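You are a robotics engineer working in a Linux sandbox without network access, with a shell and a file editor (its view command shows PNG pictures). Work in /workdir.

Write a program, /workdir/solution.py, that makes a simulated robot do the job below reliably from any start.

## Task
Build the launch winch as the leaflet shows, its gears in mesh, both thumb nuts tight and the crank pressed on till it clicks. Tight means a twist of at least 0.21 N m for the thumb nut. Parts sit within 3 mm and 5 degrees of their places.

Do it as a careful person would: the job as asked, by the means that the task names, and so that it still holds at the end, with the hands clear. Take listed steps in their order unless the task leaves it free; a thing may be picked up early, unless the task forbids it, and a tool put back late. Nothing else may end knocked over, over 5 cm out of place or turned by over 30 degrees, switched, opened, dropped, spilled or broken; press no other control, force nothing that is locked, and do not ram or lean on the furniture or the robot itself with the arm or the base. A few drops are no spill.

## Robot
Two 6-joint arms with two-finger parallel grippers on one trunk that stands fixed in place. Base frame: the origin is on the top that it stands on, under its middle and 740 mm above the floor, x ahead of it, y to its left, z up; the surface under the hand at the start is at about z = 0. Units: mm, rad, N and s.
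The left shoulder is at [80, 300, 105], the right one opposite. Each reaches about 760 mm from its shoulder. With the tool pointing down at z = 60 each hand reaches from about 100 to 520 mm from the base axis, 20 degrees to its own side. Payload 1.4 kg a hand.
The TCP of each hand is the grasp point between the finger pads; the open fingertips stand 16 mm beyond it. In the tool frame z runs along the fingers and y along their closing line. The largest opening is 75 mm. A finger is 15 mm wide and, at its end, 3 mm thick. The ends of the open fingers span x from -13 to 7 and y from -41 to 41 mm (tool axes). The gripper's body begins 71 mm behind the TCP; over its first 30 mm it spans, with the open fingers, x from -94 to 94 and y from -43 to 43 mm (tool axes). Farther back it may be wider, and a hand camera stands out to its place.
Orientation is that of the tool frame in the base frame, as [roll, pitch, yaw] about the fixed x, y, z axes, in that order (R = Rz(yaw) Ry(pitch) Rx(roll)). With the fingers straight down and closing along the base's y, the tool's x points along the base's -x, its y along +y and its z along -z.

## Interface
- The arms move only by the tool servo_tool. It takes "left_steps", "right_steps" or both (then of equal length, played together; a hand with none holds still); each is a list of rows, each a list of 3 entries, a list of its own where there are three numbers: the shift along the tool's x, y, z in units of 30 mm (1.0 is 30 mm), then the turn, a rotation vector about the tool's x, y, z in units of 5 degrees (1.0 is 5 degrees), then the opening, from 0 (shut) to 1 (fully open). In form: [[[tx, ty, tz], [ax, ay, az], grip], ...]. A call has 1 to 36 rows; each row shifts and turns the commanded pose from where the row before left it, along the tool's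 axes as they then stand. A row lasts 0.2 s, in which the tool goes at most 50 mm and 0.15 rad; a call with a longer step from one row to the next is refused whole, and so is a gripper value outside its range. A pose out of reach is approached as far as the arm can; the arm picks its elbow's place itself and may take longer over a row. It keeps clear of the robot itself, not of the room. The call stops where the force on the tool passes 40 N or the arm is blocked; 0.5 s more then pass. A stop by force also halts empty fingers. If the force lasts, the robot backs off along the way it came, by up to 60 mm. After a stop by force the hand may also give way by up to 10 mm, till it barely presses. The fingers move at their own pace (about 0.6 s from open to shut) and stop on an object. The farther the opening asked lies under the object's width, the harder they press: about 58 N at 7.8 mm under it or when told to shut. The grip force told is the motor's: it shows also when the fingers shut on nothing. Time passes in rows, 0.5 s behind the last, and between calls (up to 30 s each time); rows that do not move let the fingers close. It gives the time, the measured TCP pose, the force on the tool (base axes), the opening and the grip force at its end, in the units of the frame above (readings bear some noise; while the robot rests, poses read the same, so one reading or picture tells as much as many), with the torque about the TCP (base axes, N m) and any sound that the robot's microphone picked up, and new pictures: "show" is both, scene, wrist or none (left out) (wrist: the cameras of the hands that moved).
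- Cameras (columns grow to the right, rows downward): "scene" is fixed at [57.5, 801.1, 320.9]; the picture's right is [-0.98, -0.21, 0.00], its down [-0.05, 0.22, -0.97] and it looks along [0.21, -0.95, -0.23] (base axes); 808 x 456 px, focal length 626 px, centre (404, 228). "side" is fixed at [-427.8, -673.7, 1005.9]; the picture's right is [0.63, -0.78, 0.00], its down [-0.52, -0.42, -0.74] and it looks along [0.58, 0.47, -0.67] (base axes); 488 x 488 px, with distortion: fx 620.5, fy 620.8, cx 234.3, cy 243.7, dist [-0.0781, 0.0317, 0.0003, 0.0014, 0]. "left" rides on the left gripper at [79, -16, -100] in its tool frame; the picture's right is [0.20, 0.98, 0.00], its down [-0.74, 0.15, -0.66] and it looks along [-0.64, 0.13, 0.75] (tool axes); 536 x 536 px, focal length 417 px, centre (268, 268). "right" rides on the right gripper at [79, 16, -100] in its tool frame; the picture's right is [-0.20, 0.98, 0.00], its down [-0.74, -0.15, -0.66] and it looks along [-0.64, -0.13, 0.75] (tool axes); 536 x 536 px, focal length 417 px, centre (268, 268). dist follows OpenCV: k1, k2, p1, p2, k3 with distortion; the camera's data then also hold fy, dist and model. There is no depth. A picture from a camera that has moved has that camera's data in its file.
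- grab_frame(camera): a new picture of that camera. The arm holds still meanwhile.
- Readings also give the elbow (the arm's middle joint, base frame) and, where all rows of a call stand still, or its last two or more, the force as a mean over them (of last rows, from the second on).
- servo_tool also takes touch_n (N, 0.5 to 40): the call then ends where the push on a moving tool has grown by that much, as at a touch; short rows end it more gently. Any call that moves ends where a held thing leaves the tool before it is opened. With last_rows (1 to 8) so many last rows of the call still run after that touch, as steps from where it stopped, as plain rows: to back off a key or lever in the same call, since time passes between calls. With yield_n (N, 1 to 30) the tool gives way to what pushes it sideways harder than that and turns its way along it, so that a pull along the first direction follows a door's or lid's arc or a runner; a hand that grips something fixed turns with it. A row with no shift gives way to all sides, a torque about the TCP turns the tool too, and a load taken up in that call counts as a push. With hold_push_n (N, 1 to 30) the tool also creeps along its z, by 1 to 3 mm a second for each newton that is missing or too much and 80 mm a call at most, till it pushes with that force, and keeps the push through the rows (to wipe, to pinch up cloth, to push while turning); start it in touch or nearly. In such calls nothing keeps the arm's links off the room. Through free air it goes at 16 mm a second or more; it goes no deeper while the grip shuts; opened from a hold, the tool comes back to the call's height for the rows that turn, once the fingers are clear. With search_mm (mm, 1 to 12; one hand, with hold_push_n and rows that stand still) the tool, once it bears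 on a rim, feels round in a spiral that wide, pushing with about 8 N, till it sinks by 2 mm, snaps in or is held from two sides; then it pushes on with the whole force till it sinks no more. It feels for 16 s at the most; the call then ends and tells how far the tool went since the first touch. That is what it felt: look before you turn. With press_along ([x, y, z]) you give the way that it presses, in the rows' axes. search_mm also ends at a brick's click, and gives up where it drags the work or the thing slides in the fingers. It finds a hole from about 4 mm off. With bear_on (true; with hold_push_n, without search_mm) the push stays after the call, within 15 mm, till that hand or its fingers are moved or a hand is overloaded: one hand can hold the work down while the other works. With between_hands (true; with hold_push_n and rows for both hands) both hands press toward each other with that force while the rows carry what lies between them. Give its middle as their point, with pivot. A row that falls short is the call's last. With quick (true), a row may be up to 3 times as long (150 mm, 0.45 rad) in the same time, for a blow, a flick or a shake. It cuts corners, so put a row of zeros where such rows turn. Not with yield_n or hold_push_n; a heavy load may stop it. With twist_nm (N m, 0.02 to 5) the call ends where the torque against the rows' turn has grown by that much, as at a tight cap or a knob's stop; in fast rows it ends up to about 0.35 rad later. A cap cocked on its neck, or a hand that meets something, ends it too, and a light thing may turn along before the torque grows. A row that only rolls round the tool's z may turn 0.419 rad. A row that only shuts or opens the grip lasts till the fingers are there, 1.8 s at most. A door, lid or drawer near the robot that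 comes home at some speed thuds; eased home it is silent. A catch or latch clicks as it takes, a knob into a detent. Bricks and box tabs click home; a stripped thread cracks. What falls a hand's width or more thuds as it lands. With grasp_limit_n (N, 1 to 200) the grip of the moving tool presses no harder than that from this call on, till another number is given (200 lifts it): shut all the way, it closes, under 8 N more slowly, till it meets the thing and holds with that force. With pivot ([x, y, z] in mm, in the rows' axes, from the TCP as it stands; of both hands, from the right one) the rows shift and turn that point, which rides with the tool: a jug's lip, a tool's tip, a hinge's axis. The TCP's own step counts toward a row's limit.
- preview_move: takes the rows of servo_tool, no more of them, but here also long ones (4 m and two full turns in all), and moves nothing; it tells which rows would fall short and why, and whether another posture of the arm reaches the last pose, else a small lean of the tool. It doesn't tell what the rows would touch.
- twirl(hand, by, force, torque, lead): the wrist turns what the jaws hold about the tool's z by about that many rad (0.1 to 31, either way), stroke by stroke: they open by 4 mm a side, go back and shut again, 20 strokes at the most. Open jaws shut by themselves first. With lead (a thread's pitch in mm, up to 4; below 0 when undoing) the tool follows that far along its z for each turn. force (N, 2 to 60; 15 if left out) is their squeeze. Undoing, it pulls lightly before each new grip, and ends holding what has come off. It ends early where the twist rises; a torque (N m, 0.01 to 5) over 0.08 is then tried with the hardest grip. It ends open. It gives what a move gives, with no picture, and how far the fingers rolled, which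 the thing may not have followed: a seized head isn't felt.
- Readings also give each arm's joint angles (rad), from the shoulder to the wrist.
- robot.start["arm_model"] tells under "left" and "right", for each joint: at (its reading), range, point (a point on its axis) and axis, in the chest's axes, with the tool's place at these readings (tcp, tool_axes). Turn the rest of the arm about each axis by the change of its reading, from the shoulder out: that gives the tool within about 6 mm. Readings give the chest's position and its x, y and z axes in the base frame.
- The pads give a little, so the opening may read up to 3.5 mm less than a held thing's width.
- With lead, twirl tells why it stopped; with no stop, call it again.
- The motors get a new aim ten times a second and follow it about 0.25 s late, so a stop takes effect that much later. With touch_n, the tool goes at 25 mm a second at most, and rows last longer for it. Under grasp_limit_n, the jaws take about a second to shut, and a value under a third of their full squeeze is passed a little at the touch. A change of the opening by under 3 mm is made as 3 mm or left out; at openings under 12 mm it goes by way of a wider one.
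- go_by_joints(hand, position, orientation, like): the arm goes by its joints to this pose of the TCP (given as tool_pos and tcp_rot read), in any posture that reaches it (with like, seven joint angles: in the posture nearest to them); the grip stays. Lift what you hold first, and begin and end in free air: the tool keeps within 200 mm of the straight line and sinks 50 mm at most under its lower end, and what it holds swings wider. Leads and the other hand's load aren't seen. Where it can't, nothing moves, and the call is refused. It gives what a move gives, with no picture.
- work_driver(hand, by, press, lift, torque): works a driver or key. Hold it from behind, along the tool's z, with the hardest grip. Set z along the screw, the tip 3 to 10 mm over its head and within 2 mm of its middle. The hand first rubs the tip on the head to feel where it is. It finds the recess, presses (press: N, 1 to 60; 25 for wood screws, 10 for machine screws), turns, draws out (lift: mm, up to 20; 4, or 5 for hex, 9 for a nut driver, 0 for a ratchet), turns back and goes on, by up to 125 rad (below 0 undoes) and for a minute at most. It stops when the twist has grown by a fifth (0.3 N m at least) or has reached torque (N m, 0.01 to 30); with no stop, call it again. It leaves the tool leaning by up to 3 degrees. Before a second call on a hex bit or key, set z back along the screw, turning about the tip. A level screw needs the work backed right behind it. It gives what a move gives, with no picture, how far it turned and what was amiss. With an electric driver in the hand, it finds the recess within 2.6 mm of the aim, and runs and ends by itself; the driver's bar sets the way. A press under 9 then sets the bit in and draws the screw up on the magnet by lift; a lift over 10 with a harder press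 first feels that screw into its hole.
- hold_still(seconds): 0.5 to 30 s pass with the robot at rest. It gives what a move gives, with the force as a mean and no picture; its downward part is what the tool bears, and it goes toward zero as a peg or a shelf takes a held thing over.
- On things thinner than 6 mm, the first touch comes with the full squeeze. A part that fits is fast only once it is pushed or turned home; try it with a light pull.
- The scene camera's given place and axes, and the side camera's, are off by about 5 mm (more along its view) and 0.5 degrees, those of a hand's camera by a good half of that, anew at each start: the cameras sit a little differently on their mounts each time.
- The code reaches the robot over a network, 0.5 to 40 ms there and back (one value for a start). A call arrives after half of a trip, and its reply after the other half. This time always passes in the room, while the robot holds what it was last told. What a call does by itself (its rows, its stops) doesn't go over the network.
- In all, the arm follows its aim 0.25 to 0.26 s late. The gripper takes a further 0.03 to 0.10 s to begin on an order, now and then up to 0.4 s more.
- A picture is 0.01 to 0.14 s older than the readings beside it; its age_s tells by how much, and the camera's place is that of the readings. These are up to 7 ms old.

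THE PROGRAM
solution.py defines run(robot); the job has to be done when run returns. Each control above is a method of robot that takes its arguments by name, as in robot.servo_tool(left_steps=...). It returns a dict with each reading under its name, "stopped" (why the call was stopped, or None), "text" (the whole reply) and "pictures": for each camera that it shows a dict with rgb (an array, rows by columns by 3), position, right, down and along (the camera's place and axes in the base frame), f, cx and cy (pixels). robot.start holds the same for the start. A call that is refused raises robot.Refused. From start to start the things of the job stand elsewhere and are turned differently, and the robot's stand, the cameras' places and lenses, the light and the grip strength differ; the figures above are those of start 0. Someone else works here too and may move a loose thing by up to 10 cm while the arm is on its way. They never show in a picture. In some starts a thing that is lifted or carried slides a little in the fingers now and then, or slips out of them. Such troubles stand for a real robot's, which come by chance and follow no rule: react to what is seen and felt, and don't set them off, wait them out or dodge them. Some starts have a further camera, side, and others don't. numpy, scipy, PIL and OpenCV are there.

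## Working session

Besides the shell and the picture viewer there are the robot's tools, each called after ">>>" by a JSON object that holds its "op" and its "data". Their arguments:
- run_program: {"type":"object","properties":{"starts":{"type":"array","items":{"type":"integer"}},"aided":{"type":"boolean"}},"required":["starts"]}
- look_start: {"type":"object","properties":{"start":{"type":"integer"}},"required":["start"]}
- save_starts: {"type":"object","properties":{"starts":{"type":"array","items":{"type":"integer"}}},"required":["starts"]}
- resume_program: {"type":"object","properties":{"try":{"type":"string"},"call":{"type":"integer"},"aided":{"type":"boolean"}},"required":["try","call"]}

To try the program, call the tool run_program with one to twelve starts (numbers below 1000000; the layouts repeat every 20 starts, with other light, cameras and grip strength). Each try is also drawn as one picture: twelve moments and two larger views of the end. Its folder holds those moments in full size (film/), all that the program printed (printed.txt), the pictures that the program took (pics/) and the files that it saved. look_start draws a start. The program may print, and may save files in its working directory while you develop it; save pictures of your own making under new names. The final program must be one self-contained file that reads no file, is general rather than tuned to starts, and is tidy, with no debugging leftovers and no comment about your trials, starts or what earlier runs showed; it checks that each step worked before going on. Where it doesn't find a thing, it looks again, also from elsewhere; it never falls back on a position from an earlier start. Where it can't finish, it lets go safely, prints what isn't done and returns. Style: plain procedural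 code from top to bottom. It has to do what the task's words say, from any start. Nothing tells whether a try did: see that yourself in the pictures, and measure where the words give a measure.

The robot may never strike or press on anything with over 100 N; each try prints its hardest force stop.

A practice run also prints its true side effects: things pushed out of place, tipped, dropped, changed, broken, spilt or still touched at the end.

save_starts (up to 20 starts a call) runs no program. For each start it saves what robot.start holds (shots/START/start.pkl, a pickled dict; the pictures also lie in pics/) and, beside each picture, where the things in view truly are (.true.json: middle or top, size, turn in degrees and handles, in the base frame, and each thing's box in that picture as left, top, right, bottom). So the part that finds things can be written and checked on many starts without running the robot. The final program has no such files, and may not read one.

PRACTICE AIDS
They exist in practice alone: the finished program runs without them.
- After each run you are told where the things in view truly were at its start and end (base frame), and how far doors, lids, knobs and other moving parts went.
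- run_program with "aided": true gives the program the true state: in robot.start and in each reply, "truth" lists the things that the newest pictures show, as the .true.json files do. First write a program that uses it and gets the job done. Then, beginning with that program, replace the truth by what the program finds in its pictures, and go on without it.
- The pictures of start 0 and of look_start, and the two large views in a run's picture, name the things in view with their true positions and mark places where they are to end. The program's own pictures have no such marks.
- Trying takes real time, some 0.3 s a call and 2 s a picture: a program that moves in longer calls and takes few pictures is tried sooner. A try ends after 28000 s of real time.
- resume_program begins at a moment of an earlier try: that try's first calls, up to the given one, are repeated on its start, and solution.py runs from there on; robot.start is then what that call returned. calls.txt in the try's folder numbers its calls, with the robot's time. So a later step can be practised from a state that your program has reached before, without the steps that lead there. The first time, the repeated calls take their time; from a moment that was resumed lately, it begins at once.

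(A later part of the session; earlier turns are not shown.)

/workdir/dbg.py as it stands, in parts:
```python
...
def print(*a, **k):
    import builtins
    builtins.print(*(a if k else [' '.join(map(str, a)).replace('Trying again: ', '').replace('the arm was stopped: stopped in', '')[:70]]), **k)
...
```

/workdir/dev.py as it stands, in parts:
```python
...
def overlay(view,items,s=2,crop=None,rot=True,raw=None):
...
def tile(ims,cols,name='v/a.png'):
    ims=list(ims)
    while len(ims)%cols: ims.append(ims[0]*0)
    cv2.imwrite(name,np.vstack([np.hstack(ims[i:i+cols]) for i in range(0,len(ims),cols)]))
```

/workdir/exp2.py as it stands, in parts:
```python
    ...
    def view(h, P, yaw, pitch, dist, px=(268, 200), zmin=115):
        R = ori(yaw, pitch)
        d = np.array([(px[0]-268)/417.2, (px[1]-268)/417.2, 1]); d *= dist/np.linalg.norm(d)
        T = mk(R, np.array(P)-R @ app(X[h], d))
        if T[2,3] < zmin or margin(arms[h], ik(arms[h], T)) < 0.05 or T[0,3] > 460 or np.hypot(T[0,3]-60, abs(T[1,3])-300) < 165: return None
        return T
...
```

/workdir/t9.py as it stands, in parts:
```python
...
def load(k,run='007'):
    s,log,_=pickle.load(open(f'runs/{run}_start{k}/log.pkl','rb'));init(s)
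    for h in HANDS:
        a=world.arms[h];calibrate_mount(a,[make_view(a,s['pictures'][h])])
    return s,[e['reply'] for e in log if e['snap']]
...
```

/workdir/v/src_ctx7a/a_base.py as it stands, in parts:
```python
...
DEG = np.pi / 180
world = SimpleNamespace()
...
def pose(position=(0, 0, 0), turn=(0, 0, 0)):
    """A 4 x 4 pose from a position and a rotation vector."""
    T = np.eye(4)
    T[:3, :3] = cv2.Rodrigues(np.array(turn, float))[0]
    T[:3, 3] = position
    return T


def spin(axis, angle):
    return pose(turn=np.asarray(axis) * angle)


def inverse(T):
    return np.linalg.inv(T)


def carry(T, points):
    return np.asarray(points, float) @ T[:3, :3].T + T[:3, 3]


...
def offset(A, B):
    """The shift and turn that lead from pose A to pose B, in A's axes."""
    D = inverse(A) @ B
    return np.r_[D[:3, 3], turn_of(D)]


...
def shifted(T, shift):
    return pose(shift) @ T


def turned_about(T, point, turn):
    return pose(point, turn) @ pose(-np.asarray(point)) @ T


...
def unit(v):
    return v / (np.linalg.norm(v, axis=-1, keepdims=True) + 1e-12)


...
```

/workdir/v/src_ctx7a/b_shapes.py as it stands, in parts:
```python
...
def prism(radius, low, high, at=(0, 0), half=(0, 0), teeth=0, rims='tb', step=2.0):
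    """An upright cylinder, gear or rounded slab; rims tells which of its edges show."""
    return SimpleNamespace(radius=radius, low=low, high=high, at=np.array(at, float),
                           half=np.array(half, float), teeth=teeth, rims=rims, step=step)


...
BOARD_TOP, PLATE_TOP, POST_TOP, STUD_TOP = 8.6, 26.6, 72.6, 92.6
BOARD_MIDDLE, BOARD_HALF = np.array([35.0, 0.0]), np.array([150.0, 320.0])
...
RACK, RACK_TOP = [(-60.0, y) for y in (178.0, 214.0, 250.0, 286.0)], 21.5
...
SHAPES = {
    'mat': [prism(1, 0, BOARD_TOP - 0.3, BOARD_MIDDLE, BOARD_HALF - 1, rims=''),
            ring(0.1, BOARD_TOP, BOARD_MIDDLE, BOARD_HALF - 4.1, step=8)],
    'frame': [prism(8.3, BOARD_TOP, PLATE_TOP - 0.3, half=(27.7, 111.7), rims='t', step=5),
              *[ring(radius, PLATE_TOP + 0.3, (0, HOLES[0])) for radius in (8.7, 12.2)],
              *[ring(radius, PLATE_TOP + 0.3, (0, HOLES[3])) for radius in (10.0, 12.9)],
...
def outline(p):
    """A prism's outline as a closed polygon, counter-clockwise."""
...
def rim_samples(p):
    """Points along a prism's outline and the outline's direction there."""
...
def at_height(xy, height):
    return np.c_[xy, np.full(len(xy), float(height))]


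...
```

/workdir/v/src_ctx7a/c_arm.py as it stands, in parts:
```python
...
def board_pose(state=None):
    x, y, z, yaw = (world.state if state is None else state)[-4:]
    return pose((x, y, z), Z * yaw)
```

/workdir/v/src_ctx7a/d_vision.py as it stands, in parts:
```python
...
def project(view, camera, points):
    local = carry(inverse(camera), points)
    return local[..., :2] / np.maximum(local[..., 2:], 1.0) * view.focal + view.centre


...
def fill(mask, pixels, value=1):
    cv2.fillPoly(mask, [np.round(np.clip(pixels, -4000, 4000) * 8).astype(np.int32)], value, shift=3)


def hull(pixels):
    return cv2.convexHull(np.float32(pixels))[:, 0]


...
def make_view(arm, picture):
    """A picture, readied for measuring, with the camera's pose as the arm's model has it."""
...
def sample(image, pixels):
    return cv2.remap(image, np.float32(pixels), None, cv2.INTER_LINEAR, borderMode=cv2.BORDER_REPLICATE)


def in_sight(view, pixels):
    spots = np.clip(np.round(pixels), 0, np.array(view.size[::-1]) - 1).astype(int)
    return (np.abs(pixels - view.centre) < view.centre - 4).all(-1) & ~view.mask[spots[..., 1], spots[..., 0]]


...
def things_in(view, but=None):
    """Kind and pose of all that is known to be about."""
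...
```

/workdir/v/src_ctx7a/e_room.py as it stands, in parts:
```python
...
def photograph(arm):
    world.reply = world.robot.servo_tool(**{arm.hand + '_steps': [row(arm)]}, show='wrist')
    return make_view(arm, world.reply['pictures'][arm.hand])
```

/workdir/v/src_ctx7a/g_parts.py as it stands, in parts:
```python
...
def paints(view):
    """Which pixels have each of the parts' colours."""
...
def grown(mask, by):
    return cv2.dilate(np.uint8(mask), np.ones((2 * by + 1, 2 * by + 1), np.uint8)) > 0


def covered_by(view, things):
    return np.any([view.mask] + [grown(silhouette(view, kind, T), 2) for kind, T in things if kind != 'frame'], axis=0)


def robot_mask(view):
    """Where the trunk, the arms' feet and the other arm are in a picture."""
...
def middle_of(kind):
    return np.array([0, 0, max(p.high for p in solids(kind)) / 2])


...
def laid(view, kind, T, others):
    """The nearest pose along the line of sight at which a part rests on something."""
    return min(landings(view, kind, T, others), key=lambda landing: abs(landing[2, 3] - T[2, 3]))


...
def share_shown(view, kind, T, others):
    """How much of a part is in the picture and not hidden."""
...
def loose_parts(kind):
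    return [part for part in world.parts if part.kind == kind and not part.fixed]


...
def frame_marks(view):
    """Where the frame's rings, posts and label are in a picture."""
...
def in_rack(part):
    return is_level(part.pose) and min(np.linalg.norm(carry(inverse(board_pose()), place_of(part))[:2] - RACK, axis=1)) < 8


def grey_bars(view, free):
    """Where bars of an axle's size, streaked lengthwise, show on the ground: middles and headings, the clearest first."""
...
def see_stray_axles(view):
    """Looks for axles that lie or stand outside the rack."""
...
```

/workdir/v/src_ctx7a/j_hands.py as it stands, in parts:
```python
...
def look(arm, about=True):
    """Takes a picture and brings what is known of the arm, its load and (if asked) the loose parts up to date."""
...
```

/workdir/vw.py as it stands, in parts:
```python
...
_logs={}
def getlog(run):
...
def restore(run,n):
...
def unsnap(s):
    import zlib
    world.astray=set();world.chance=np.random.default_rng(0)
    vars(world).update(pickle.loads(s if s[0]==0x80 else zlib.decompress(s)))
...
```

```bash
cd /workdir; export OMP_NUM_THREADS=1; tail -32 runs/020_start0/trace.txt | grep -v "^ " | cut -c1-140 | head -14; grep -E -A1 "limit|firm|SEARCH|lying" runs/020_start6/trace.txt | grep -v "^--" | cut -c1-420
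```

```text
#48 look l pic 20 reg slip [ 0.18 -0.39 -0.18] held 0.80 [4.7 219.9 35.5 | -0.2 59.8 yaw 89.7] inhand [-1.24  0.01  0.29 -0.06  0.87 -0.05] 
#48 MARK bring clock 121
#49   feel 4 8  err [0.83 1.49 0.54] 0.4deg [5.6 221.4 20.6 | -0.3 59.9 yaw 90.4] F[0.5 0.1 0.3] w8.5
#50   feel 1.5 5  err [-0.31 -0.92  0.99] 0.2deg [5.2 220.4 6.9 | -0.2 59.9 yaw 90.1] F[0.5 0.1 0.2] w8.5
#51   glide err [ 0.2   0.2  -0.89] 0.1deg [5.5 220.6 7.0 | -0.3 59.9 yaw 90.0] F[-1.3 -0.6 -0.3] w8.5
#52   opening 17.0 F[ 0.4 -0.3 -0.2] w17.5
#53   glide err [1.68 0.49 0.27] 0.1deg  F[ 0.3 -0.2 -0.3] w17.5
#54 look l pic 21 reg slip [ 0.31 -0.22 -0.1 ] tool [6.5 268.3 76.9 | -0.4 -27.4 yaw -88.6] 8.8s
#54 MARK put_down clock 130
#54 MARK laid clock 130
#54 lying [5.5 220.6 7.0 | -0.3 59.9 yaw 90.0]
#54 plan axle [5.5 220.6 7.0 | -0.3 59.9 yaw 90.0] right cost 5.3 lean 29 0.1s
#55 follow l [-67.0 554.7 184.6 | 7.6 9.2 yaw -129.5] miss 2.4 F[-0.4 -0.9 -0.6] w17.5
#56 follow r [-5.9 272.1 85.3 | 14.6 27.1 yaw -90.3] miss 7.6 F[0.6 1.4 0.5] w40.0
#55 lying [24.4 182.1 13.9 | -29.8 60.2 yaw 120.0]
#55 plan axle [24.4 182.1 13.9 | -29.8 60.2 yaw 120.0] left cost 3.4 lean 2 0.1s
#68 limit 6 F[ 1.1 -0.4 -0.7] w9.2 9.4 None
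#69 [{'name': 'steel axle', 'centre': [225.0, 390.0, 44.0], 'yaw': -90.0, 'tilt': 0, 'foot_top_z': [9.0, 79.0]}, {'name': 'steel axle', 'centre': [293.0, 353.0, 87.0], 'yaw': 13.0, 'tilt': 90, 'foot_top_z': [82.0, 93.0]}, {'name': 'steel axle', 'centre': [225.0, 318.0, 44.0], 'yaw': -90.0, 'tilt': 0, 'foot_top_z': [9.0, 79.0]}]
#70 limit 4 F[-0.4  0.5 -1.8] w9.5 6.7 None
#71 [{'name': 'steel axle', 'centre': [225.0, 390.0, 44.0], 'yaw': -90.0, 'tilt': 0, 'foot_top_z': [9.0, 79.0]}, {'name': 'steel axle', 'centre': [293.0, 353.0, 88.0], 'yaw': 11.0, 'tilt': 90, 'foot_top_z': [83.0, 93.0]}, {'name': 'steel axle', 'centre': [225.0, 318.0, 44.0], 'yaw': -90.0, 'tilt': 0, 'foot_top_z': [9.0, 79.0]}]
#72 limit 3 F[ 0.6 -0.7 -0.1] w9.5 7.0 None
#73 [{'name': 'steel axle', 'centre': [225.0, 390.0, 44.0], 'yaw': -90.0, 'tilt': 0, 'foot_top_z': [9.0, 79.0]}, {'name': 'steel axle', 'centre': [293.0, 353.0, 88.0], 'yaw': 9.0, 'tilt': 90, 'foot_top_z': [83.0, 93.0]}, {'name': 'steel axle', 'centre': [225.0, 318.0, 44.0], 'yaw': -90.0, 'tilt': 0, 'foot_top_z': [9.0, 79.0]}]
#74 limit 2 F[1.  0.2 0.1] w9.5 6.0 None
#75 [{'name': 'steel axle', 'centre': [225.0, 390.0, 44.0], 'yaw': -90.0, 'tilt': 0, 'foot_top_z': [9.0, 79.0]}, {'name': 'steel axle', 'centre': [293.0, 353.0, 88.0], 'yaw': 7.0, 'tilt': 90, 'foot_top_z': [83.0, 93.0]}, {'name': 'steel axle', 'centre': [225.0, 318.0, 44.0], 'yaw': -90.0, 'tilt': 0, 'foot_top_z': [9.0, 79.0]}]
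#76 limit 1.5 F[ 0.1  0.6 -0.4] w9.5 6.0 None
#77 [{'name': 'steel axle', 'centre': [225.0, 390.0, 44.0], 'yaw': -90.0, 'tilt': 0, 'foot_top_z': [9.0, 79.0]}, {'name': 'steel axle', 'centre': [293.0, 353.0, 88.0], 'yaw': 6.0, 'tilt': 90, 'foot_top_z': [83.0, 93.0]}, {'name': 'steel axle', 'centre': [225.0, 318.0, 44.0], 'yaw': -90.0, 'tilt': 0, 'foot_top_z': [9.0, 79.0]}]
#78 limit 1 F[-1.2  0.2 -1.1] w9.5 5.5 None
#79 [{'name': 'steel axle', 'centre': [225.0, 390.0, 44.0], 'yaw': -90.0, 'tilt': 0, 'foot_top_z': [9.0, 79.0]}, {'name': 'steel axle', 'centre': [293.0, 352.0, 89.0], 'yaw': -5.0, 'tilt': 90, 'foot_top_z': [84.0, 94.0]}, {'name': 'steel axle', 'centre': [225.0, 318.0, 44.0], 'yaw': -90.0, 'tilt': 0, 'foot_top_z': [9.0, 79.0]}]
#80 firm F[ 0.6  1.2 -0.6] w8.7 55.9
#81 [{'name': 'steel axle', 'centre': [225.0, 390.0, 44.0], 'yaw': -90.0, 'tilt': 0, 'foot_top_z': [9.0, 79.0]}, {'name': 'steel axle', 'centre': [293.0, 352.0, 88.0], 'yaw': -1.0, 'tilt': 90, 'foot_top_z': [83.0, 94.0]}, {'name': 'steel axle', 'centre': [225.0, 318.0, 44.0], 'yaw': -90.0, 'tilt': 0, 'foot_top_z': [9.0, 79.0]}]
#105 SEARCH 18.3s [-1.3 15.1 12.1 | -1.4 -1.4 yaw -30.9] F[ 2.  -0.4  7.6] w8.7 None clock: 234.6 left_tool_pos: [284.5, 155.5, 69.9] left_tcp_rot: [3.082, 0.142, 2.321] left_contact_force: [2.0, -0.4, 7.6] left_mean force: [-0.88, -0.41, 7.9] left_wrist_torque: [0.03, -0.02, -0.01] left_grip_width: 8.7 left_grasp_force: 55.7 left_joint angles: [0.623, 0.026, 0.0, 2.005, 0.96, 1.602, -0.195] left_elbow: [82.0, 284.1,
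#106 look l pic 40 reg slip [0.48 1.83 0.19] held 0.83 [0.4 16.9 12.1 | -1.9 -1.5 yaw -30.9] inhand [-0.35  0.5   0.88  0.16  0.32  0.01] 2.5s
#117 SEARCH 18.6s [-0.2 15.9 12.0 | -0.0 -2.0 yaw -30.9] F[-1.2  0.9  5.6] w8.7 stopped in row 2 (left hand): it sank and bears again, or is held from two sides; the commanded pose is now the measured one clock: 266.4 left_tool_pos: [286.5, 155.0, 70.2] left_tcp_rot: [3.096, 0.114, 2.321] left_contact_force: [-1.2, 0.9, 5.6] left_mean force: [-0.27, 0.63, 7.69] left_wrist_torque: [0.0, 0.03, 0.02] left_grip_width: 8.
#118 look l pic 46 reg slip [0.71 1.23 0.35] held 0.85 [-0.1 17.2 12.2 | 0.1 -2.3 yaw -30.8] inhand [-0.67  0.71  1.13  0.28  0.58  0.06] 2.2s
#129 SEARCH 18.3s [-1.4 15.2 11.9 | -2.7 -1.8 yaw -31.5] F[2.5 1.1 9. ] w8.7 None clock: 298.4 left_tool_pos: [282.7, 154.5, 69.8] left_tcp_rot: [3.065, 0.157, 2.306] left_contact_force: [2.5, 1.1, 9.0] left_mean force: [0.21, 0.92, 7.97] left_wrist_torque: [0.11, 0.01, 0.0] left_grip_width: 8.7 left_grasp_force: 56.1 left_joint angles: [0.639, 0.007, 0.0, 2.026, 0.939, 1.616, -0.195] left_elbow: [77.1, 286.9, 368.9]
#130 look l pic 52 reg slip [ 0.32  2.64 -0.06] held 0.88 [0.4 17.1 12.2 | -3.0 -2.0 yaw -31.5] inhand [-0.77  0.81  1.18  0.32  0.73 -0.02] 3.0s
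#143 SEARCH 18.2s [-0.3 15.3 11.8 | -2.6 -0.4 yaw -31.6] F[ 2.4 -0.4  8.4] w8.7 None clock: 331.9 left_tool_pos: [283.8, 155.7, 69.7] left_tcp_rot: [3.084, 0.157, 2.307] left_contact_force: [2.4, -0.4, 8.4] left_mean force: [-0.56, -0.09, 7.88] left_wrist_torque: [0.05, 0.0, -0.01] left_grip_width: 8.7 left_grasp_force: 56.3 left_joint angles: [0.621, 0.01, 0.0, 2.023, 0.942, 1.593, -0.209] left_elbow: [78.1, 287.2, 
#144 look l pic 59 reg slip [ 0.23  1.98 -0.06] held 0.82 [0.2 17.0 11.9 | -2.1 -1.4 yaw -31.6] inhand [-0.99  0.91  1.17  0.46  1.   -0.03] 2.7s
```

```bash
cd /workdir; export OMP_NUM_THREADS=1
cat > t35.py <<'E'
# collect pictures with true stray axles -> v/axles.pkl (list of (run,n,[poses in base]))
from vw import *
out=[]
for run in ['019_start%d'%s for s in (41,44,46,47,50,56,59)]+['020_start0','020_start6']:
    start,log,marks=getlog(run)
    fr=[t for t in start['truth'] if t['name']=='winch frame'][0]['centre']
    k=0
    for e in log:
        if not e['snap']: continue
        ax=[t for t in e['reply'].get('truth',[]) if t['name']=='steel axle']
        st=[t for t in ax if t['tilt']>8 ]
        unsnap(e['snap']);hand=list(e['reply']['pictures'])[0]
        if 'axle' in world.astray and not world.arms[hand].held:
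            out.append((run,e['n'],[(np.array(t['centre'])-np.r_[fr[:2],0],t['yaw'],t['tilt']) for t in st]));k+=1
    print(run,k,set(tuple(t[0])+(t[1],t[2]) for r in out if r[0]==run for t in r[2]))
    _=__import__('vw')._logs.clear()
pickle.dump(out,open('v/axles.pkl','wb'))
E
python3 t35.py 2>&1 | sed 's/np.float64//g; s/np.int64//g; s/[()]//g; s/\.0//g' | cut -c1-400
```

```text
019_start41 247 {-260, 237, 5, -7, 90, 109, 193, 14, 9, 90, -40, 161, 14, -13, 90}
019_start44 170 {-228, 226, 5, -19, 90}
019_start46 163 {12, 259, 14, -87, 90, 16, 191, 14, -87, 90}
019_start47 139 {-35, -151, 14, 84, 90, 63, 17, 14, 160, 90, 65, -1, 14, 167, 90}
Traceback most recent call last:
  File "/workdir/t35.py", line 6, in <module>
    fr=[t for t in start['truth'] if t['name']=='winch frame'][0]['centre']
       ~~~~~~~~~~~~~~~~~~~~~~~~~~~~~~~~~~~~~~~~~~~~~~~~~~~~~~~^^^
IndexError: list index out of range
```

```bash
cd /workdir; export OMP_NUM_THREADS=1; sed -i "s/fr=\[t for t in start\['truth'\] if t\['name'\]=='winch frame'\]\[0\]\['centre'\]/fr=next(t for e in log for t in e['reply'].get('truth',[]) if t['name']=='winch frame')['centre']/" t35.py; python3 t35.py 2>&1 | sed 's/np.float64//g; s/np.int64//g; s/[()]//g; s/\.0//g' | cut -c1-400 | tail -5
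cat > t36.py <<'E'
# crops of true lying axles
from vw import *
data=pickle.load(open('v/axles.pkl','rb'));rng=np.random.default_rng(1);ims=[]
def truepose(t): return board_pose()@pose(t[0]-0.4*Z)@spin(Z,t[1]*DEG)@spin(Y,t[2]*DEG)@pose(-35*Z)
by={}
for run,n,ts in data:
    for t in ts: by.setdefault((run,)+tuple(np.round(t[0]/30)),[]).append((n,t))
for key,l in by.items():
    k=0
    for i in rng.permutation(len(l)):
        n,t=l[i];arm,e=restore(key[0],n);v=look(arm,False);T=truepose(t);c=carry(T,35*Z);d=np.linalg.norm(c-v.camera[:3,3])
        if not in_sight(v,project(v,v.camera,c)) or d>420: continue
        s=d/200*1.2;im=overlay(v,[],s,(c,200));cv2.putText(im,'%s %d d%.0f'%(key[0][-2:],n,d),(2,14),0,.5,(0,255,255),1);ims.append(im);k+=1
        if k==4:break
tile(ims,8)
E
python3 t36.py
```

```text
019_start50 113 {22, 165, 14, -101, 90}
019_start56 191 {-257, 180, 5, -36, 90, 123, -133, 26, 77, 69, -171, 118, 5, 144, 90}
019_start59 8 {19, -7, 32, 179, 90}
020_start0 2 {6, 258, 14, 1, 90}
020_start6 3 {8, 211, 14, 29, 90, 7, 213, 14, -150, 90}
```

View /workdir/v/a.png

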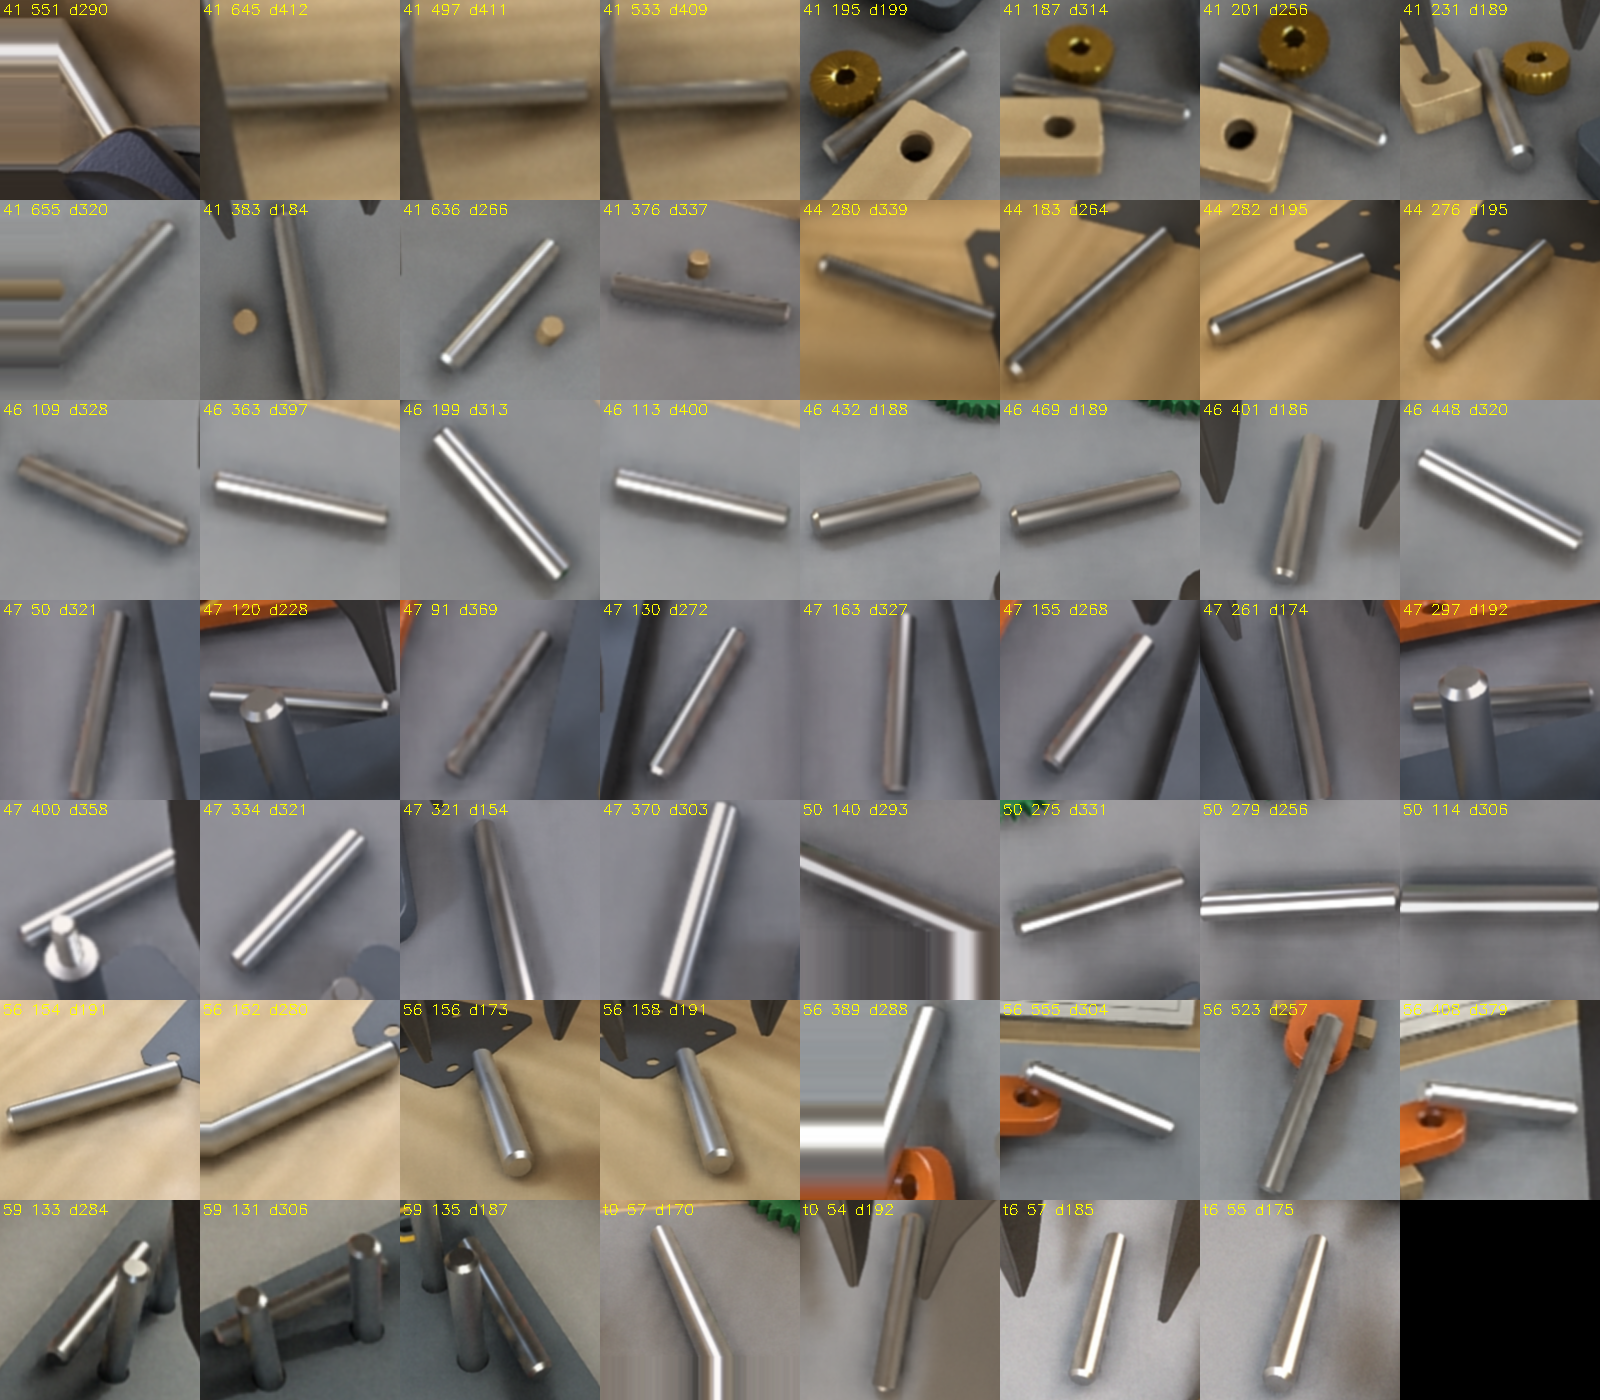

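```bash
cd /workdir; export OMP_NUM_THREADS=1; cat > t37.py <<'E'
from vw import *
import vw,re
for d in sorted(glob.glob('runs/01[0-9]_*')):
    run=d[5:]
    try: tr=open(d+'/trace.txt').read()
    except: continue
    hits=[(int(m.group(1)),m.group(2)) for m in re.finditer(r'#(\d+)   ! follow the arm was stopped: (stopped in row \d+[^\n]*)',tr) if 'force' not in m.group(2)]
    if not hits: continue
    try: start,log,marks=getlog(run)
    except Exception as e: print(run,'nolog',len(hits));continue
    for n,why in hits:
        i=[k for k,e in enumerate(log) if e['n']==n][0];e=log[i];hand=[k[:-6] for k in e['args'] if k.endswith('_steps')][0]
        kind=re.findall(r'STEP ([a-z ]+) ',tr[:tr.index('#%d   ! follow'%n)])[-1]
        a=log[i-1]['reply'][hand+'_tool_pos'];b=e['reply'][hand+'_tool_pos']
        print(run,n,kind,why[:18],'of',len(e['args'][hand+'_steps']),'z0 %.0f z %.0f way %.0f'%(a[2],b[2],np.hypot(a[0]-b[0],a[1]-b[1])),why[28:60])
    vw._logs.clear()
E
python3 t37.py
```

```text
015_start10 134 pinion stopped in row 9 ( of 12 z0 105 z 148 way 233 : the arm was blocked (arm near 
015_start14 351 nut stopped in row 6 ( of 10 z0 64 z 135 way 32 ): the held thing left the tool;
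015_start17 78 axle stopped in row 10  of 17 z0 112 z 175 way 176 d): the held thing left the tool
017_start22 105 axle stopped in row 15  of 19 z0 113 z 172 way 298 d): the held thing left the tool
017_start39 833 crank stopped in row 36  of 36 z0 126 z 155 way 118 ): the held thing left the tool;
017_start39 1060 crank stopped in row 11  of 11 z0 193 z 74 way 97 ): the held thing left the tool;
018_start24 147 pinion stopped in row 11  of 18 z0 126 z 207 way 190 d): the held thing left the tool
018_start26 nolog 1
018_start27 162 short spacer stopped in row 10  of 16 z0 65 z 160 way 148 d): the held thing left the tool
018_start27 205 tall spacer stopped in row 17  of 32 z0 67 z 169 way 105 d): the held thing left the tool
018_start35 129 pinion stopped in row 5 ( of 11 z0 95 z 121 way 100 : the held thing left the tool; 
018_start35 372 nut stopped in row 5 ( of 13 z0 66 z 136 way 15 : the held thing left the tool; 
019_start47 46 axle stopped in row 13  of 13 z0 103 z 107 way 171 d): the held thing left the tool
019_start47 312 axle stopped in row 18  of 22 z0 63 z 125 way 155 d): the held thing left the tool
019_start59 128 axle stopped in row 14  of 19 z0 117 z 182 way 286 d): the held thing left the tool
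```

```bash
cd /workdir; export OMP_NUM_THREADS=1; cat > t38.py <<'E'
# build light bench for stray axles: v/axb.pkl
from vw import *
import vw,zlib
data=pickle.load(open('v/axles.pkl','rb'));rng=np.random.default_rng(1);out=[];count={}
def truepose(t): return board_pose()@pose(t[0]-0.4*Z)@spin(Z,t[1]*DEG)@spin(Y,t[2]*DEG)@pose(-35*Z)
for run in sorted(set(d[0] for d in data)):
    l=[d for d in data if d[0]==run];seen=[]
    for i in rng.permutation(len(l)):
        _,n,ts=l[i];arm,e=restore(run,n)
        world.parts=[p for p in world.parts if p.kind!='axle' or p.fixed or in_rack(p)]
        v=photograph(arm)
        if any(np.linalg.norm(offset(v.camera,c)*[1,1,1,100,100,100])<25 for c in seen): continue
        seen.append(v.camera)
        Ts=[truepose(t) for t in ts]
        sh=[share_shown(v,'axle',T,things_in(v)) if np.linalg.norm(carry(T,35*Z)-v.camera[:3,3])<380 else 0 for T in Ts]
        key=(run,)+(tuple(np.round(ts[int(np.argmax(sh))][0]/30)) if sh and max(sh)>0.6 else ())
        if count.get(key,0)>=(12 if len(key)>1 else 14): continue
        count[key]=count.get(key,0)+1
        v=look(arm,False);Ts=[truepose(t) for t in ts]
        out.append((run,n,zlib.compress(pickle.dumps(({k:x for k,x in vars(world).items() if k not in('robot',)},arm.hand,v.camera,v.registered)),1),Ts,sh))
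    vw._logs.clear()
print(len(out),count.values());pickle.dump(out,open('v/axb.pkl','wb'))
E
time python3 t38.py
cat > t39.py <<'E'
from dev import *
import zlib,sys
def cases():
    for run,n,z,Ts,sh in pickle.load(open('v/axb.pkl','rb')):
        w,hand,cam,reg=pickle.loads(zlib.decompress(z));vars(world).update(w);arm=world.arms[hand]
        v=make_view(arm,world.reply['pictures'][hand]);v.camera=cam;v.registered=reg;v.paints=paints(v)
        yield run[-2:],n,v,Ts,sh
def err(T,U):
    d=carry(T,35*Z)-carry(U,35*Z);a=d@U[:3,2]
    return abs(a),np.linalg.norm(d-a*U[:3,2]),np.arccos(min(abs(T[:3,2]@U[:3,2]),1))/DEG
if __name__=='__main__':
    pos=hit=ghost=0;miss_=[];gh=[];errs=[];t0=time.time()
    for run,n,v,Ts,sh in cases():
        see_stray_axles(v);f=[p for p in loose_parts('axle') if not in_rack(p)]
        for T,s in zip(Ts,sh):
            m=[p for p in f if np.all(np.array(err(p.pose,T))<(25,12,20))];f=[p for p in f if not any(p is q for q in m)]
            if s>0.6:
                pos+=1;d=np.linalg.norm(carry(T,35*Z)-v.camera[:3,3])
                if m: hit+=1;errs.append(err(m[0].pose,T))
                else: miss_.append('%s:%d(%.1f,d%.0f)'%(run,n,s,d))
        gh+=['%s:%d(%.2f)'%(run,n,p.merit) for p in f]
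    print('hit',hit,'of',pos,'ghosts',len(gh),'%.0fs'%(time.time()-t0),'err50',np.median(errs,0),'err90',np.percentile(errs,90,0));print('miss',*miss_);print('ghost',*gh)
E
time python3 t39.py
```

```text
203 dict_values([14, 12, 6, 5, 14, 12, 14, 9, 9, 14, 12, 7, 6, 14, 12, 12, 14, 4, 5, 3, 2, 3])
Still running in the background as job /tmp/bash_jobs.1000/6fb4f9bfe400 (pid 4406).
real	0m36.051s
user	0m35.091s
sys	0m0.449s
```

```bash
cd /workdir; cat /tmp/bash_jobs.1000/6fb4f9bfe400/stdout
```

```text
203 dict_values([14, 12, 6, 5, 14, 12, 14, 9, 9, 14, 12, 7, 6, 14, 12, 12, 14, 4, 5, 3, 2, 3])
hit 1 of 114 ghosts 41 685s err50 [2.86 2.82 7.92] err90 [2.86 2.82 7.92]
miss 41:487(0.9,d293) 41:398(0.9,d329) 41:128(0.6,d375) 41:400(0.9,d194) 41:520(0.9,d274) 41:499(0.7,d250) 41:463(0.9,d297) 41:134(0.6,d198) 41:476(0.9,d321) 41:590(0.8,d298) 41:489(0.8,d289) 41:582(0.9,d260) 41:551(0.6,d290) 41:366(0.9,d347) 41:647(0.9,d322) 41:374(0.9,d335) 41:247(0.7,d218) 41:183(0.7,d198) 41:219(0.7,d219) 41:561(1.0,d335) 41:231(0.6,d189) 41:592(1.0,d301) 41:480(0.7,d276) 44:472(1.0,d166) 44:284(1.0,d333) 44:280(1.0,d339) 44:183(1.0,d264) 44:187(0.9,d192) 44:491(1.0,d180) 44:288(1.0,d198) 44:498(1.0,d320) 44:258(1.0,d335) 44:185(1.0,d188) 44:290(1.0,d284) 44:245(0.6,d344) 46:487(1.0,d192) 46:365(0.9,d348) 46:224(0.8,d189) 46:272(1.0,d310) 46:401(0.8,d186) 46:434(1.0,d168) 46:477(1.0,d163) 46:109(1.0,d328) 46:381(1.0,d190) 46:432(1.0,d188) 46:196(1.0,d339) 46:359(1.0,d194) 46:157(0.7,d258) 46:164(1.0,d254) 46:353(1.0,d231) 46:395(1.0,d164) 46:393(1.0,d192) 46:409(1.0,d333) 47:220(0.6,d303) 47:295(0.9,d326) 47:268(0.9,d276) 47:291(0.9,d257) 47:293(0.7,d186) 47:278(0.9,d376) 47:301(0.8,d181) 47:328(0.9,d324) 47:427(0.9,d272) 47:299(0.9,d169) 47:208(0.8,d193) 47:124(0.9,d166) 47:120(0.6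,d228) 47:153(0.9,d242) 47:140(0.9,d177) 47:257(0.9,d223) 47:272(0.9,d169) 47:332(0.7,d186) 47:130(0.9,d272) 47:321(0.9,d154) 47:315(0.9,d274) 47:122(0.8,d190) 47:319(0.9,d188) 47:138(0.9,d221) 47:317(0.8,d290) 50:354(1.0,d184) 50:78(1.0,d376) 50:80(1.0,d262) 50:114(0.9,d306) 50:134(1.0,d316) 50:275(1.0,d331) 50:128(1.0,d371) 50:310(0.9,d361) 50:110(1.0,d313) 50:126(1.0,d238) 50:343(0.7,d315) 50:241(1.0,d298) 56:400(1.0,d378) 56:306(1.0,d243) 56:158(1.0,d191) 56:571(0.7,d336) 56:248(1.0,d303) 56:228(1.0,d304) 56:184(0.9,d204) 56:279(0.6,d377) 56:467(1.0,d256) 56:587(1.0,d176) 56:206(1.0,d262) 56:152(1.0,d280) 56:182(1.0,d224) 56:156(1.0,d173) 56:154(1.0,d191) 59:135(0.9,d187) 59:131(1.0,d306) 59:133(0.8,d284) t0:54(0.9,d192) t0:57(1.0,d170) t6:85(0.7,d248) t6:57(0.7,d185) t6:55(1.0,d175)
ghost 41:487(0.67) 41:398(0.70) 41:380(0.66) 41:331(0.78) 41:128(0.73) 41:400(0.72) 41:520(0.74) 41:366(0.69) 44:344(0.67) 44:472(0.78) 44:380(0.72) 44:280(0.66) 44:183(0.65) 44:185(0.66) 44:245(0.70) 46:267(0.66) 46:194(0.69) 46:432(0.68) 46:393(0.65) 47:295(0.70) 47:388(0.67) 47:268(0.81) 47:291(0.72) 47:122(0.73) 47:319(0.74) 47:317(0.70) 50:78(0.80) 50:128(0.77) 56:367(0.72) 56:427(0.74) 56:158(0.74) 56:571(0.73) 56:469(0.66) 56:410(0.68) 56:152(0.67) 56:156(0.76) 56:156(0.70) 56:154(0.69) 59:133(0.80) t6:57(0.74) t6:55(0.65)
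```

```bash
cd /workdir; export OMP_NUM_THREADS=1; sed -i 's/spin(Z,t\[1\]\*DEG)/spin(Z,(t[1]+90)*DEG)/' t38.py t36.py; python3 t38.py
cat > t40.py <<'E'
from t39 import *
def rod_search(view, T, free):
    """Slides and swings a lying axle to where its length is streaked alike and what lies past its ends is not. Gives a score and the pose."""
    best = 0.0, T, None
    for swing in np.arange(-8, 9, 2) * DEG:
        at = turned_about(T, carry(T, middle_of('axle')), swing * Z)
        middle, axis = carry(at, middle_of('axle')), at[:3, 2]
        across = unit(np.cross(axis, middle - view.camera[:3, 3]))
        pixels = project(view, view.camera, middle + np.arange(-80, 81, 2)[:, None, None] * axis + np.arange(-21, 22)[:, None] * across)
        shown = np.float32(cv2.erode(np.uint8(in_sight(view, pixels) & (sample(np.float32(free), pixels) > 0.5)), np.ones((1, 3))))
        slope = np.gradient(sample(view.tones, pixels), axis=1) * shown[..., None]

        def stretch(first, last):
            rows = [np.arange(25, 56) + k for k in range(first, last + 1)]
            count = shown[rows].sum(0)
            return slope[rows].sum(0) / np.maximum(count, 1)[..., None], count / len(rows), (slope[rows] ** 2).sum((0, 3)) / np.maximum(count, 1)

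        def band(values, width=13):
            return cv2.blur(np.float32(values), (width, 1))[:, 13:-13] * width

        body, share, energy = stretch(-15, 15)
        power = (body ** 2).sum(2)
        ends = []
        for inner, outer in (((-16, -12), (-24, -19)), ((12, 16), (19, 24))):
            like = []
            for rows, otherwise in ((inner, 0.7), (outer, 0.3)):
                profile, known, _ = stretch(*rows)
                like.append((band((profile * body).sum(2) * known) + otherwise * band(power * (1 - known))) / (band(power) + 1e-6))
            ends.append(np.clip(like[0], 0, 1) - np.clip(np.abs(like[1]), 0, 1))
        alike = band(power) / (band(energy) + 1e-6)
        alone = band(power) / (band(power, 27) + 0.03)
        score = np.clip(0.75 * np.min(ends, 0) + 0.25 * np.max(ends, 0), 0, 1) * alike * alone * np.clip(band(share) / 13 / 0.6, 0, 1) ** 2
        i, j = np.unravel_index(score.argmax(), score.shape)
        if score[i, j] > best[0]:
            best = score[i, j], shifted(at, (2 * i - 30) * axis + (j - 8) * across), (ends[0][i,j],ends[1][i,j],alike[i,j],alone[i,j],band(power)[i,j],band(share)[i,j]/13)
    return best
rows=[];t0=time.time();crops=[]
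for run,n,v,Ts,sh in cases():
    others=things_in(v);hidden = covered_by(v, others) | frame_marks(v) | robot_mask(v)
    got=[0]*len(Ts)
    for spot,yaw in grey_bars(v, v.paints['grey'] & ~hidden)[:6]:
        T=laid(v,'axle',pose(spot) @ spin(Z, yaw) @ spin(Y, 90 * DEG)@pose(-35*Z),others)
        s,T,f=rod_search(v,T,~hidden)
        m=[k for k,U in enumerate(Ts) if np.all(np.array(err(T,U))<(25,14,20))]
        if m: got[m[0]]=max(got[m[0]],s+1e-3)
        if not m and s>0.3:
            c=carry(T,35*Z);d=np.linalg.norm(c-v.camera[:3,3]);im=overlay(v,[('axle',T)],d/200,(c,200));cv2.putText(im,'%s %d %.2f'%(run,n,s),(2,14),0,.5,(0,255,255),1);crops.append((s,im))
        rows.append((bool(m),s,f,err(T,Ts[m[0]]) if m else None))
    for g,s,T in zip(got,sh,Ts):
        if s>0.6: rows.append(('pos',g,run,n,T))
pos=np.array([r[1] for r in rows if r[0]=='pos']);neg=np.array([r[1] for r in rows if r[0] is False])
print('%.0fs'%(time.time()-t0),'pos',len(pos),'nocand',(pos==0).sum(),[(t,int((pos>t).sum()),int((neg>t).sum())) for t in (.2,.3,.4,.5,.6)])
print([(r[2],r[3],round(float(r[1]),2)) for r in rows if r[0]=='pos' and r[1]<0.4])
E=np.array([r[3] for r in rows if r[0] is True and r[1]>0.4]);print(np.median(E,0),np.percentile(E,90,0))
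tile([c for _,c in sorted(crops,key=lambda c:-c[0])[:40]],8)
E
time python3 t40.py
```

```text
211 dict_values([14, 12, 12, 5, 14, 12, 14, 9, 9, 14, 12, 8, 7, 14, 12, 12, 14, 4, 5, 3, 2, 1, 2])
59s pos 121 nocand 22 [(0.2, 99, 1084), (0.3, 94, 914), (0.4, 90, 406), (0.5, 76, 157), (0.6, 52, 48)]
[('41', 197, 0.0), ('41', 310, 0.0), ('41', 463, 0.0), ('41', 134, 0.0), ('41', 319, 0.0), ('41', 374, 0.0), ('41', 317, 0.34), ('41', 592, 0.2), ('41', 480, 0.0), ('44', 472, 0.26), ('44', 185, 0.28), ('46', 272, 0.0), ('46', 196, 0.0), ('47', 153, 0.39), ('47', 140, 0.2), ('47', 272, 0.2), ('47', 332, 0.38), ('47', 321, 0.35), ('56', 400, 0.0), ('56', 306, 0.0), ('56', 571, 0.0), ('56', 248, 0.0), ('56', 228, 0.0), ('56', 184, 0.0), ('56', 279, 0.0), ('56', 244, 0.0), ('56', 344, 0.0), ('56', 467, 0.0), ('56', 587, 0.0), ('56', 206, 0.0), ('59', 131, 0.0)]
[2.17 2.79 0.77] [6.31 9.07 1.47]
real	0m59.685s
user	1m3.530s
sys	0m1.883s
```

View /workdir/v/a.png

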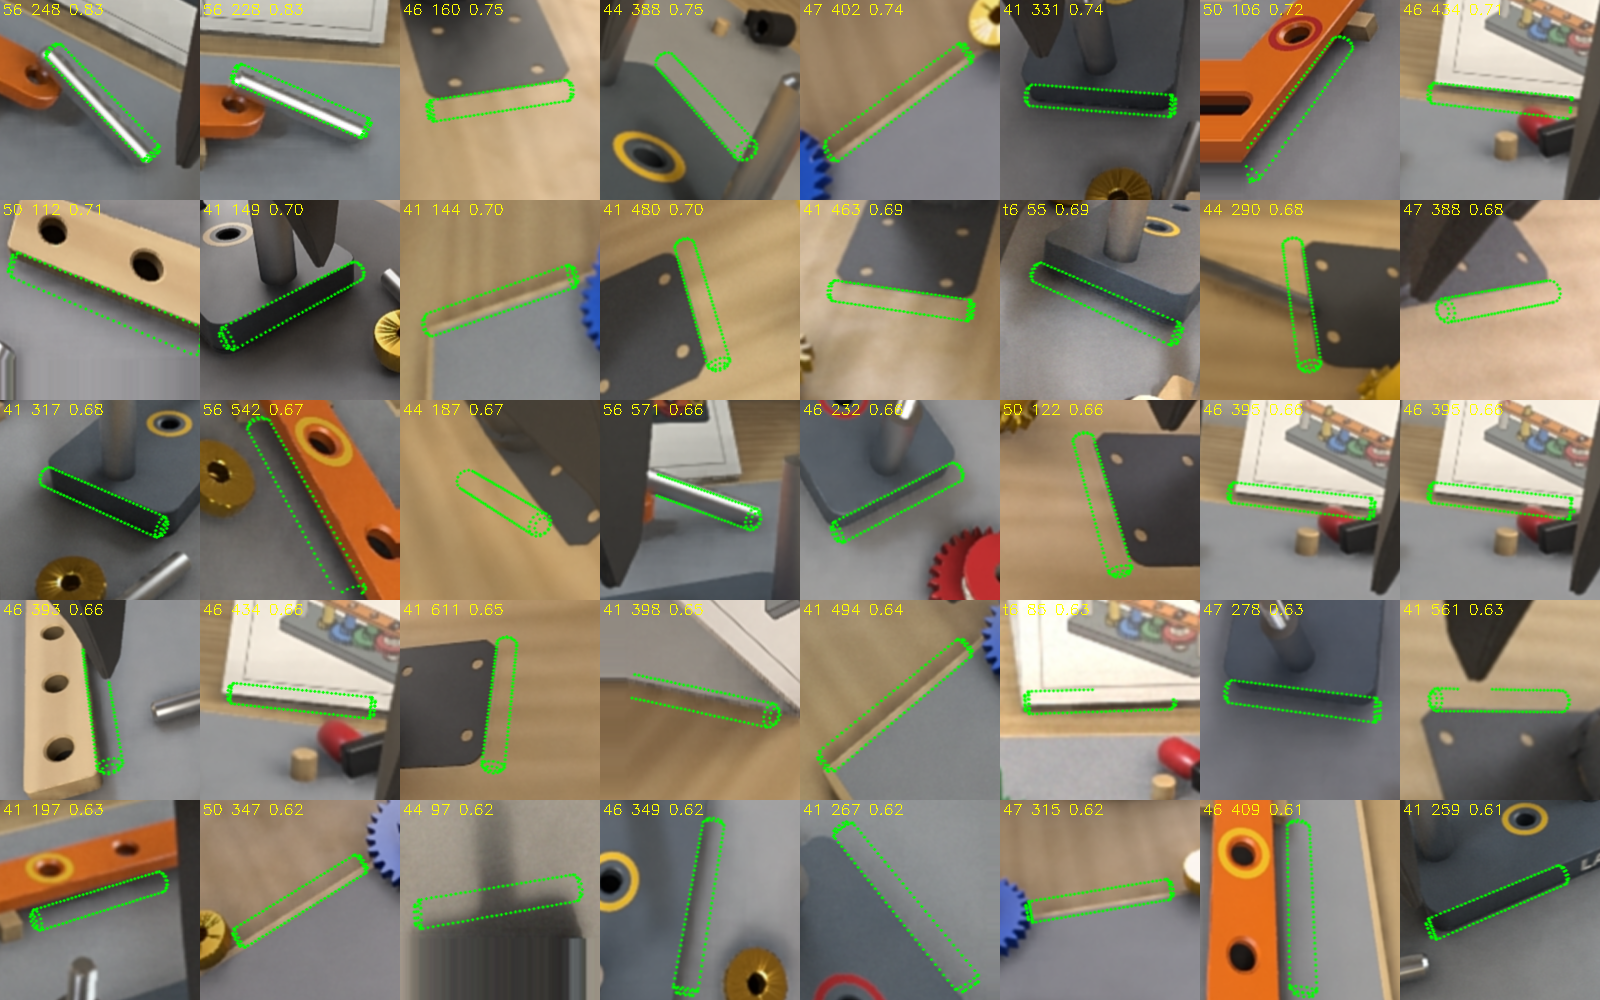

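```bash
cd /workdir; export OMP_NUM_THREADS=1; sed -i 's/spin(Z,(t\[1\]+90)\*DEG)/spin(Z,(t[1]+90+180*(t[2]<80))*DEG)/' t38.py; python3 t38.py
python3 - <<'E'
s=open('t40.py').read()
s=s.replace("""        score = np.clip(0.75""","""        ridge = 1 - np.linalg.norm([band(body[..., k]) for k in range(3)], axis=0) / (band(np.sqrt(power)) + 1e-6)
        greys = band(sample(np.float32(view.paints['grey']), pixels)[[np.arange(25, 56) + k for k in range(-15, 16)]].mean(0), 7) / 7
        score = np.clip(ridge / 0.65, 0, 1) * np.clip(greys / 0.6, 0, 1) * np.clip(0.75""")
s=s.replace("band(share)[i,j]/13)","band(share)[i,j]/13,ridge[i,j],greys[i,j])")
s=s.replace("rows=[];","""def board_lines(view):
    mask = np.zeros(view.size, np.uint8)
    plate, rack, mat = SHAPES['frame'][0], SHAPES['frame'][13], SHAPES['mat'][0]
    for p in (plate, rack, prism(1, 0, BOARD_TOP, BOARD_MIDDLE, BOARD_HALF - 5.5), mat):
        xy = rim_samples(p)[0]
        low, high = (carry(board_pose(), at_height(xy, height)) for height in (p.low, p.high))
        for i in np.flatnonzero(np.min([carry(inverse(view.camera), each)[:, 2] for each in (low, high)], 0) > 30):
            pass
    return mask > 0
def flanks(view):
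    mask = np.zeros(view.size, np.uint8)
    for p in (prism(8.3, BOARD_TOP, PLATE_TOP, half=(27.7, 111.7), step=20), prism(3, BOARD_TOP, RACK_TOP, (-60, 232), (11, 67), step=10),
              prism(0.1, 0, BOARD_TOP, BOARD_MIDDLE, BOARD_HALF, step=20), prism(0.1, BOARD_TOP, BOARD_TOP, BOARD_MIDDLE, BOARD_HALF - 4, step=20)):
        corners = outline(p)
        for a, b in zip(corners, np.roll(corners, -1, 0)):
            facing = np.cross(np.r_[b - a, 0], Z) @ (carry(inverse(board_pose()), view.camera[:3, 3]) - np.r_[a, 0]) > 0
            stops = np.linspace(a, b, 2 + int(np.linalg.norm(b - a) / 40))
            for ends in zip(stops, stops[1:]):
                points = carry(board_pose(), np.vstack([at_height(ends, height) for height in (p.low if facing else p.high, p.high)]))
                if carry(inverse(view.camera), points)[:, 2].min() > 10:
                    fill(mask, hull(project(view, view.camera, points)))
    return grown(mask, 3)
rows=[];""")
s=s.replace("| robot_mask(v)","| robot_mask(v) | flanks(v)")
s=s.replace("'%s %d %.2f'%(run,n,s)","'%s %d %.2f %.2f'%(run,n,s,f[4])")
s+="""
F=np.array([(r[0],r[1])+r[2] for r in rows if r[0] in (True,False) and r[1]>0.25])
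for k in (1,0): print(k,(F[:,0]==k).sum());print(np.percentile(F[F[:,0]==k][:,1:],(5,25,50,75,95),axis=0))
"""
open('t40.py','w').write(s)
E
time python3 t40.py
```

```text
211 dict_values([14, 12, 12, 5, 14, 12, 14, 9, 9, 14, 12, 8, 7, 14, 12, 12, 14, 4, 5, 3, 2, 1, 2])
65s pos 121 nocand 18 [(0.2, 102, 172), (0.3, 97, 89), (0.4, 92, 38), (0.5, 79, 13), (0.6, 52, 6)]
[('41', 197, 0.28), ('41', 310, 0.29), ('41', 463, 0.0), ('41', 134, 0.0), ('41', 187, 0.38), ('41', 374, 0.0), ('41', 592, 0.2), ('41', 480, 0.19), ('44', 472, 0.26), ('44', 185, 0.28), ('47', 134, 0.32), ('47', 153, 0.39), ('47', 332, 0.38), ('47', 321, 0.35), ('47', 138, 0.0), ('56', 400, 0.0), ('56', 306, 0.0), ('56', 571, 0.0), ('56', 248, 0.0), ('56', 228, 0.0), ('56', 184, 0.0), ('56', 279, 0.0), ('56', 344, 0.0), ('56', 467, 0.0), ('56', 587, 0.0), ('56', 206, 0.0), ('56', 584, 0.0), ('59', 135, 0.0), ('59', 131, 0.0)]
[2.25 2.75 0.79] [6.2  8.72 1.46]
1 117
[[ 0.28  0.4   0.4   0.64  0.75  5.41  0.58  0.68  0.73]
 [ 0.51  0.7   0.67  0.84  0.89 12.    0.77  0.82  0.98]
 [ 0.6   0.88  0.85  0.93  0.95 39.98  1.    0.87  1.  ]
 [ 0.75  0.96  0.95  0.97  0.97 60.8   1.    0.93  1.  ]
 [ 0.87  0.99  0.99  0.99  0.99 82.56  1.    0.97  1.  ]]
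0 128
[[ 0.26  0.4   0.37  0.59  0.69  0.75  0.59  0.31  0.61]
 [ 0.29  0.44  0.4   0.76  0.91  5.9   0.62  0.58  0.8 ]
 [ 0.32  0.61  0.57  0.84  0.95 13.95  0.74  0.67  0.98]
 [ 0.41  0.75  0.7   0.92  0.97 29.08  0.98  0.8   1.  ]
 [ 0.55  0.97  0.92  0.98  0.99 51.57  1.    0.95  1.  ]]
real	1m5.487s
user	1m9.861s
sys	0m1.903s
```

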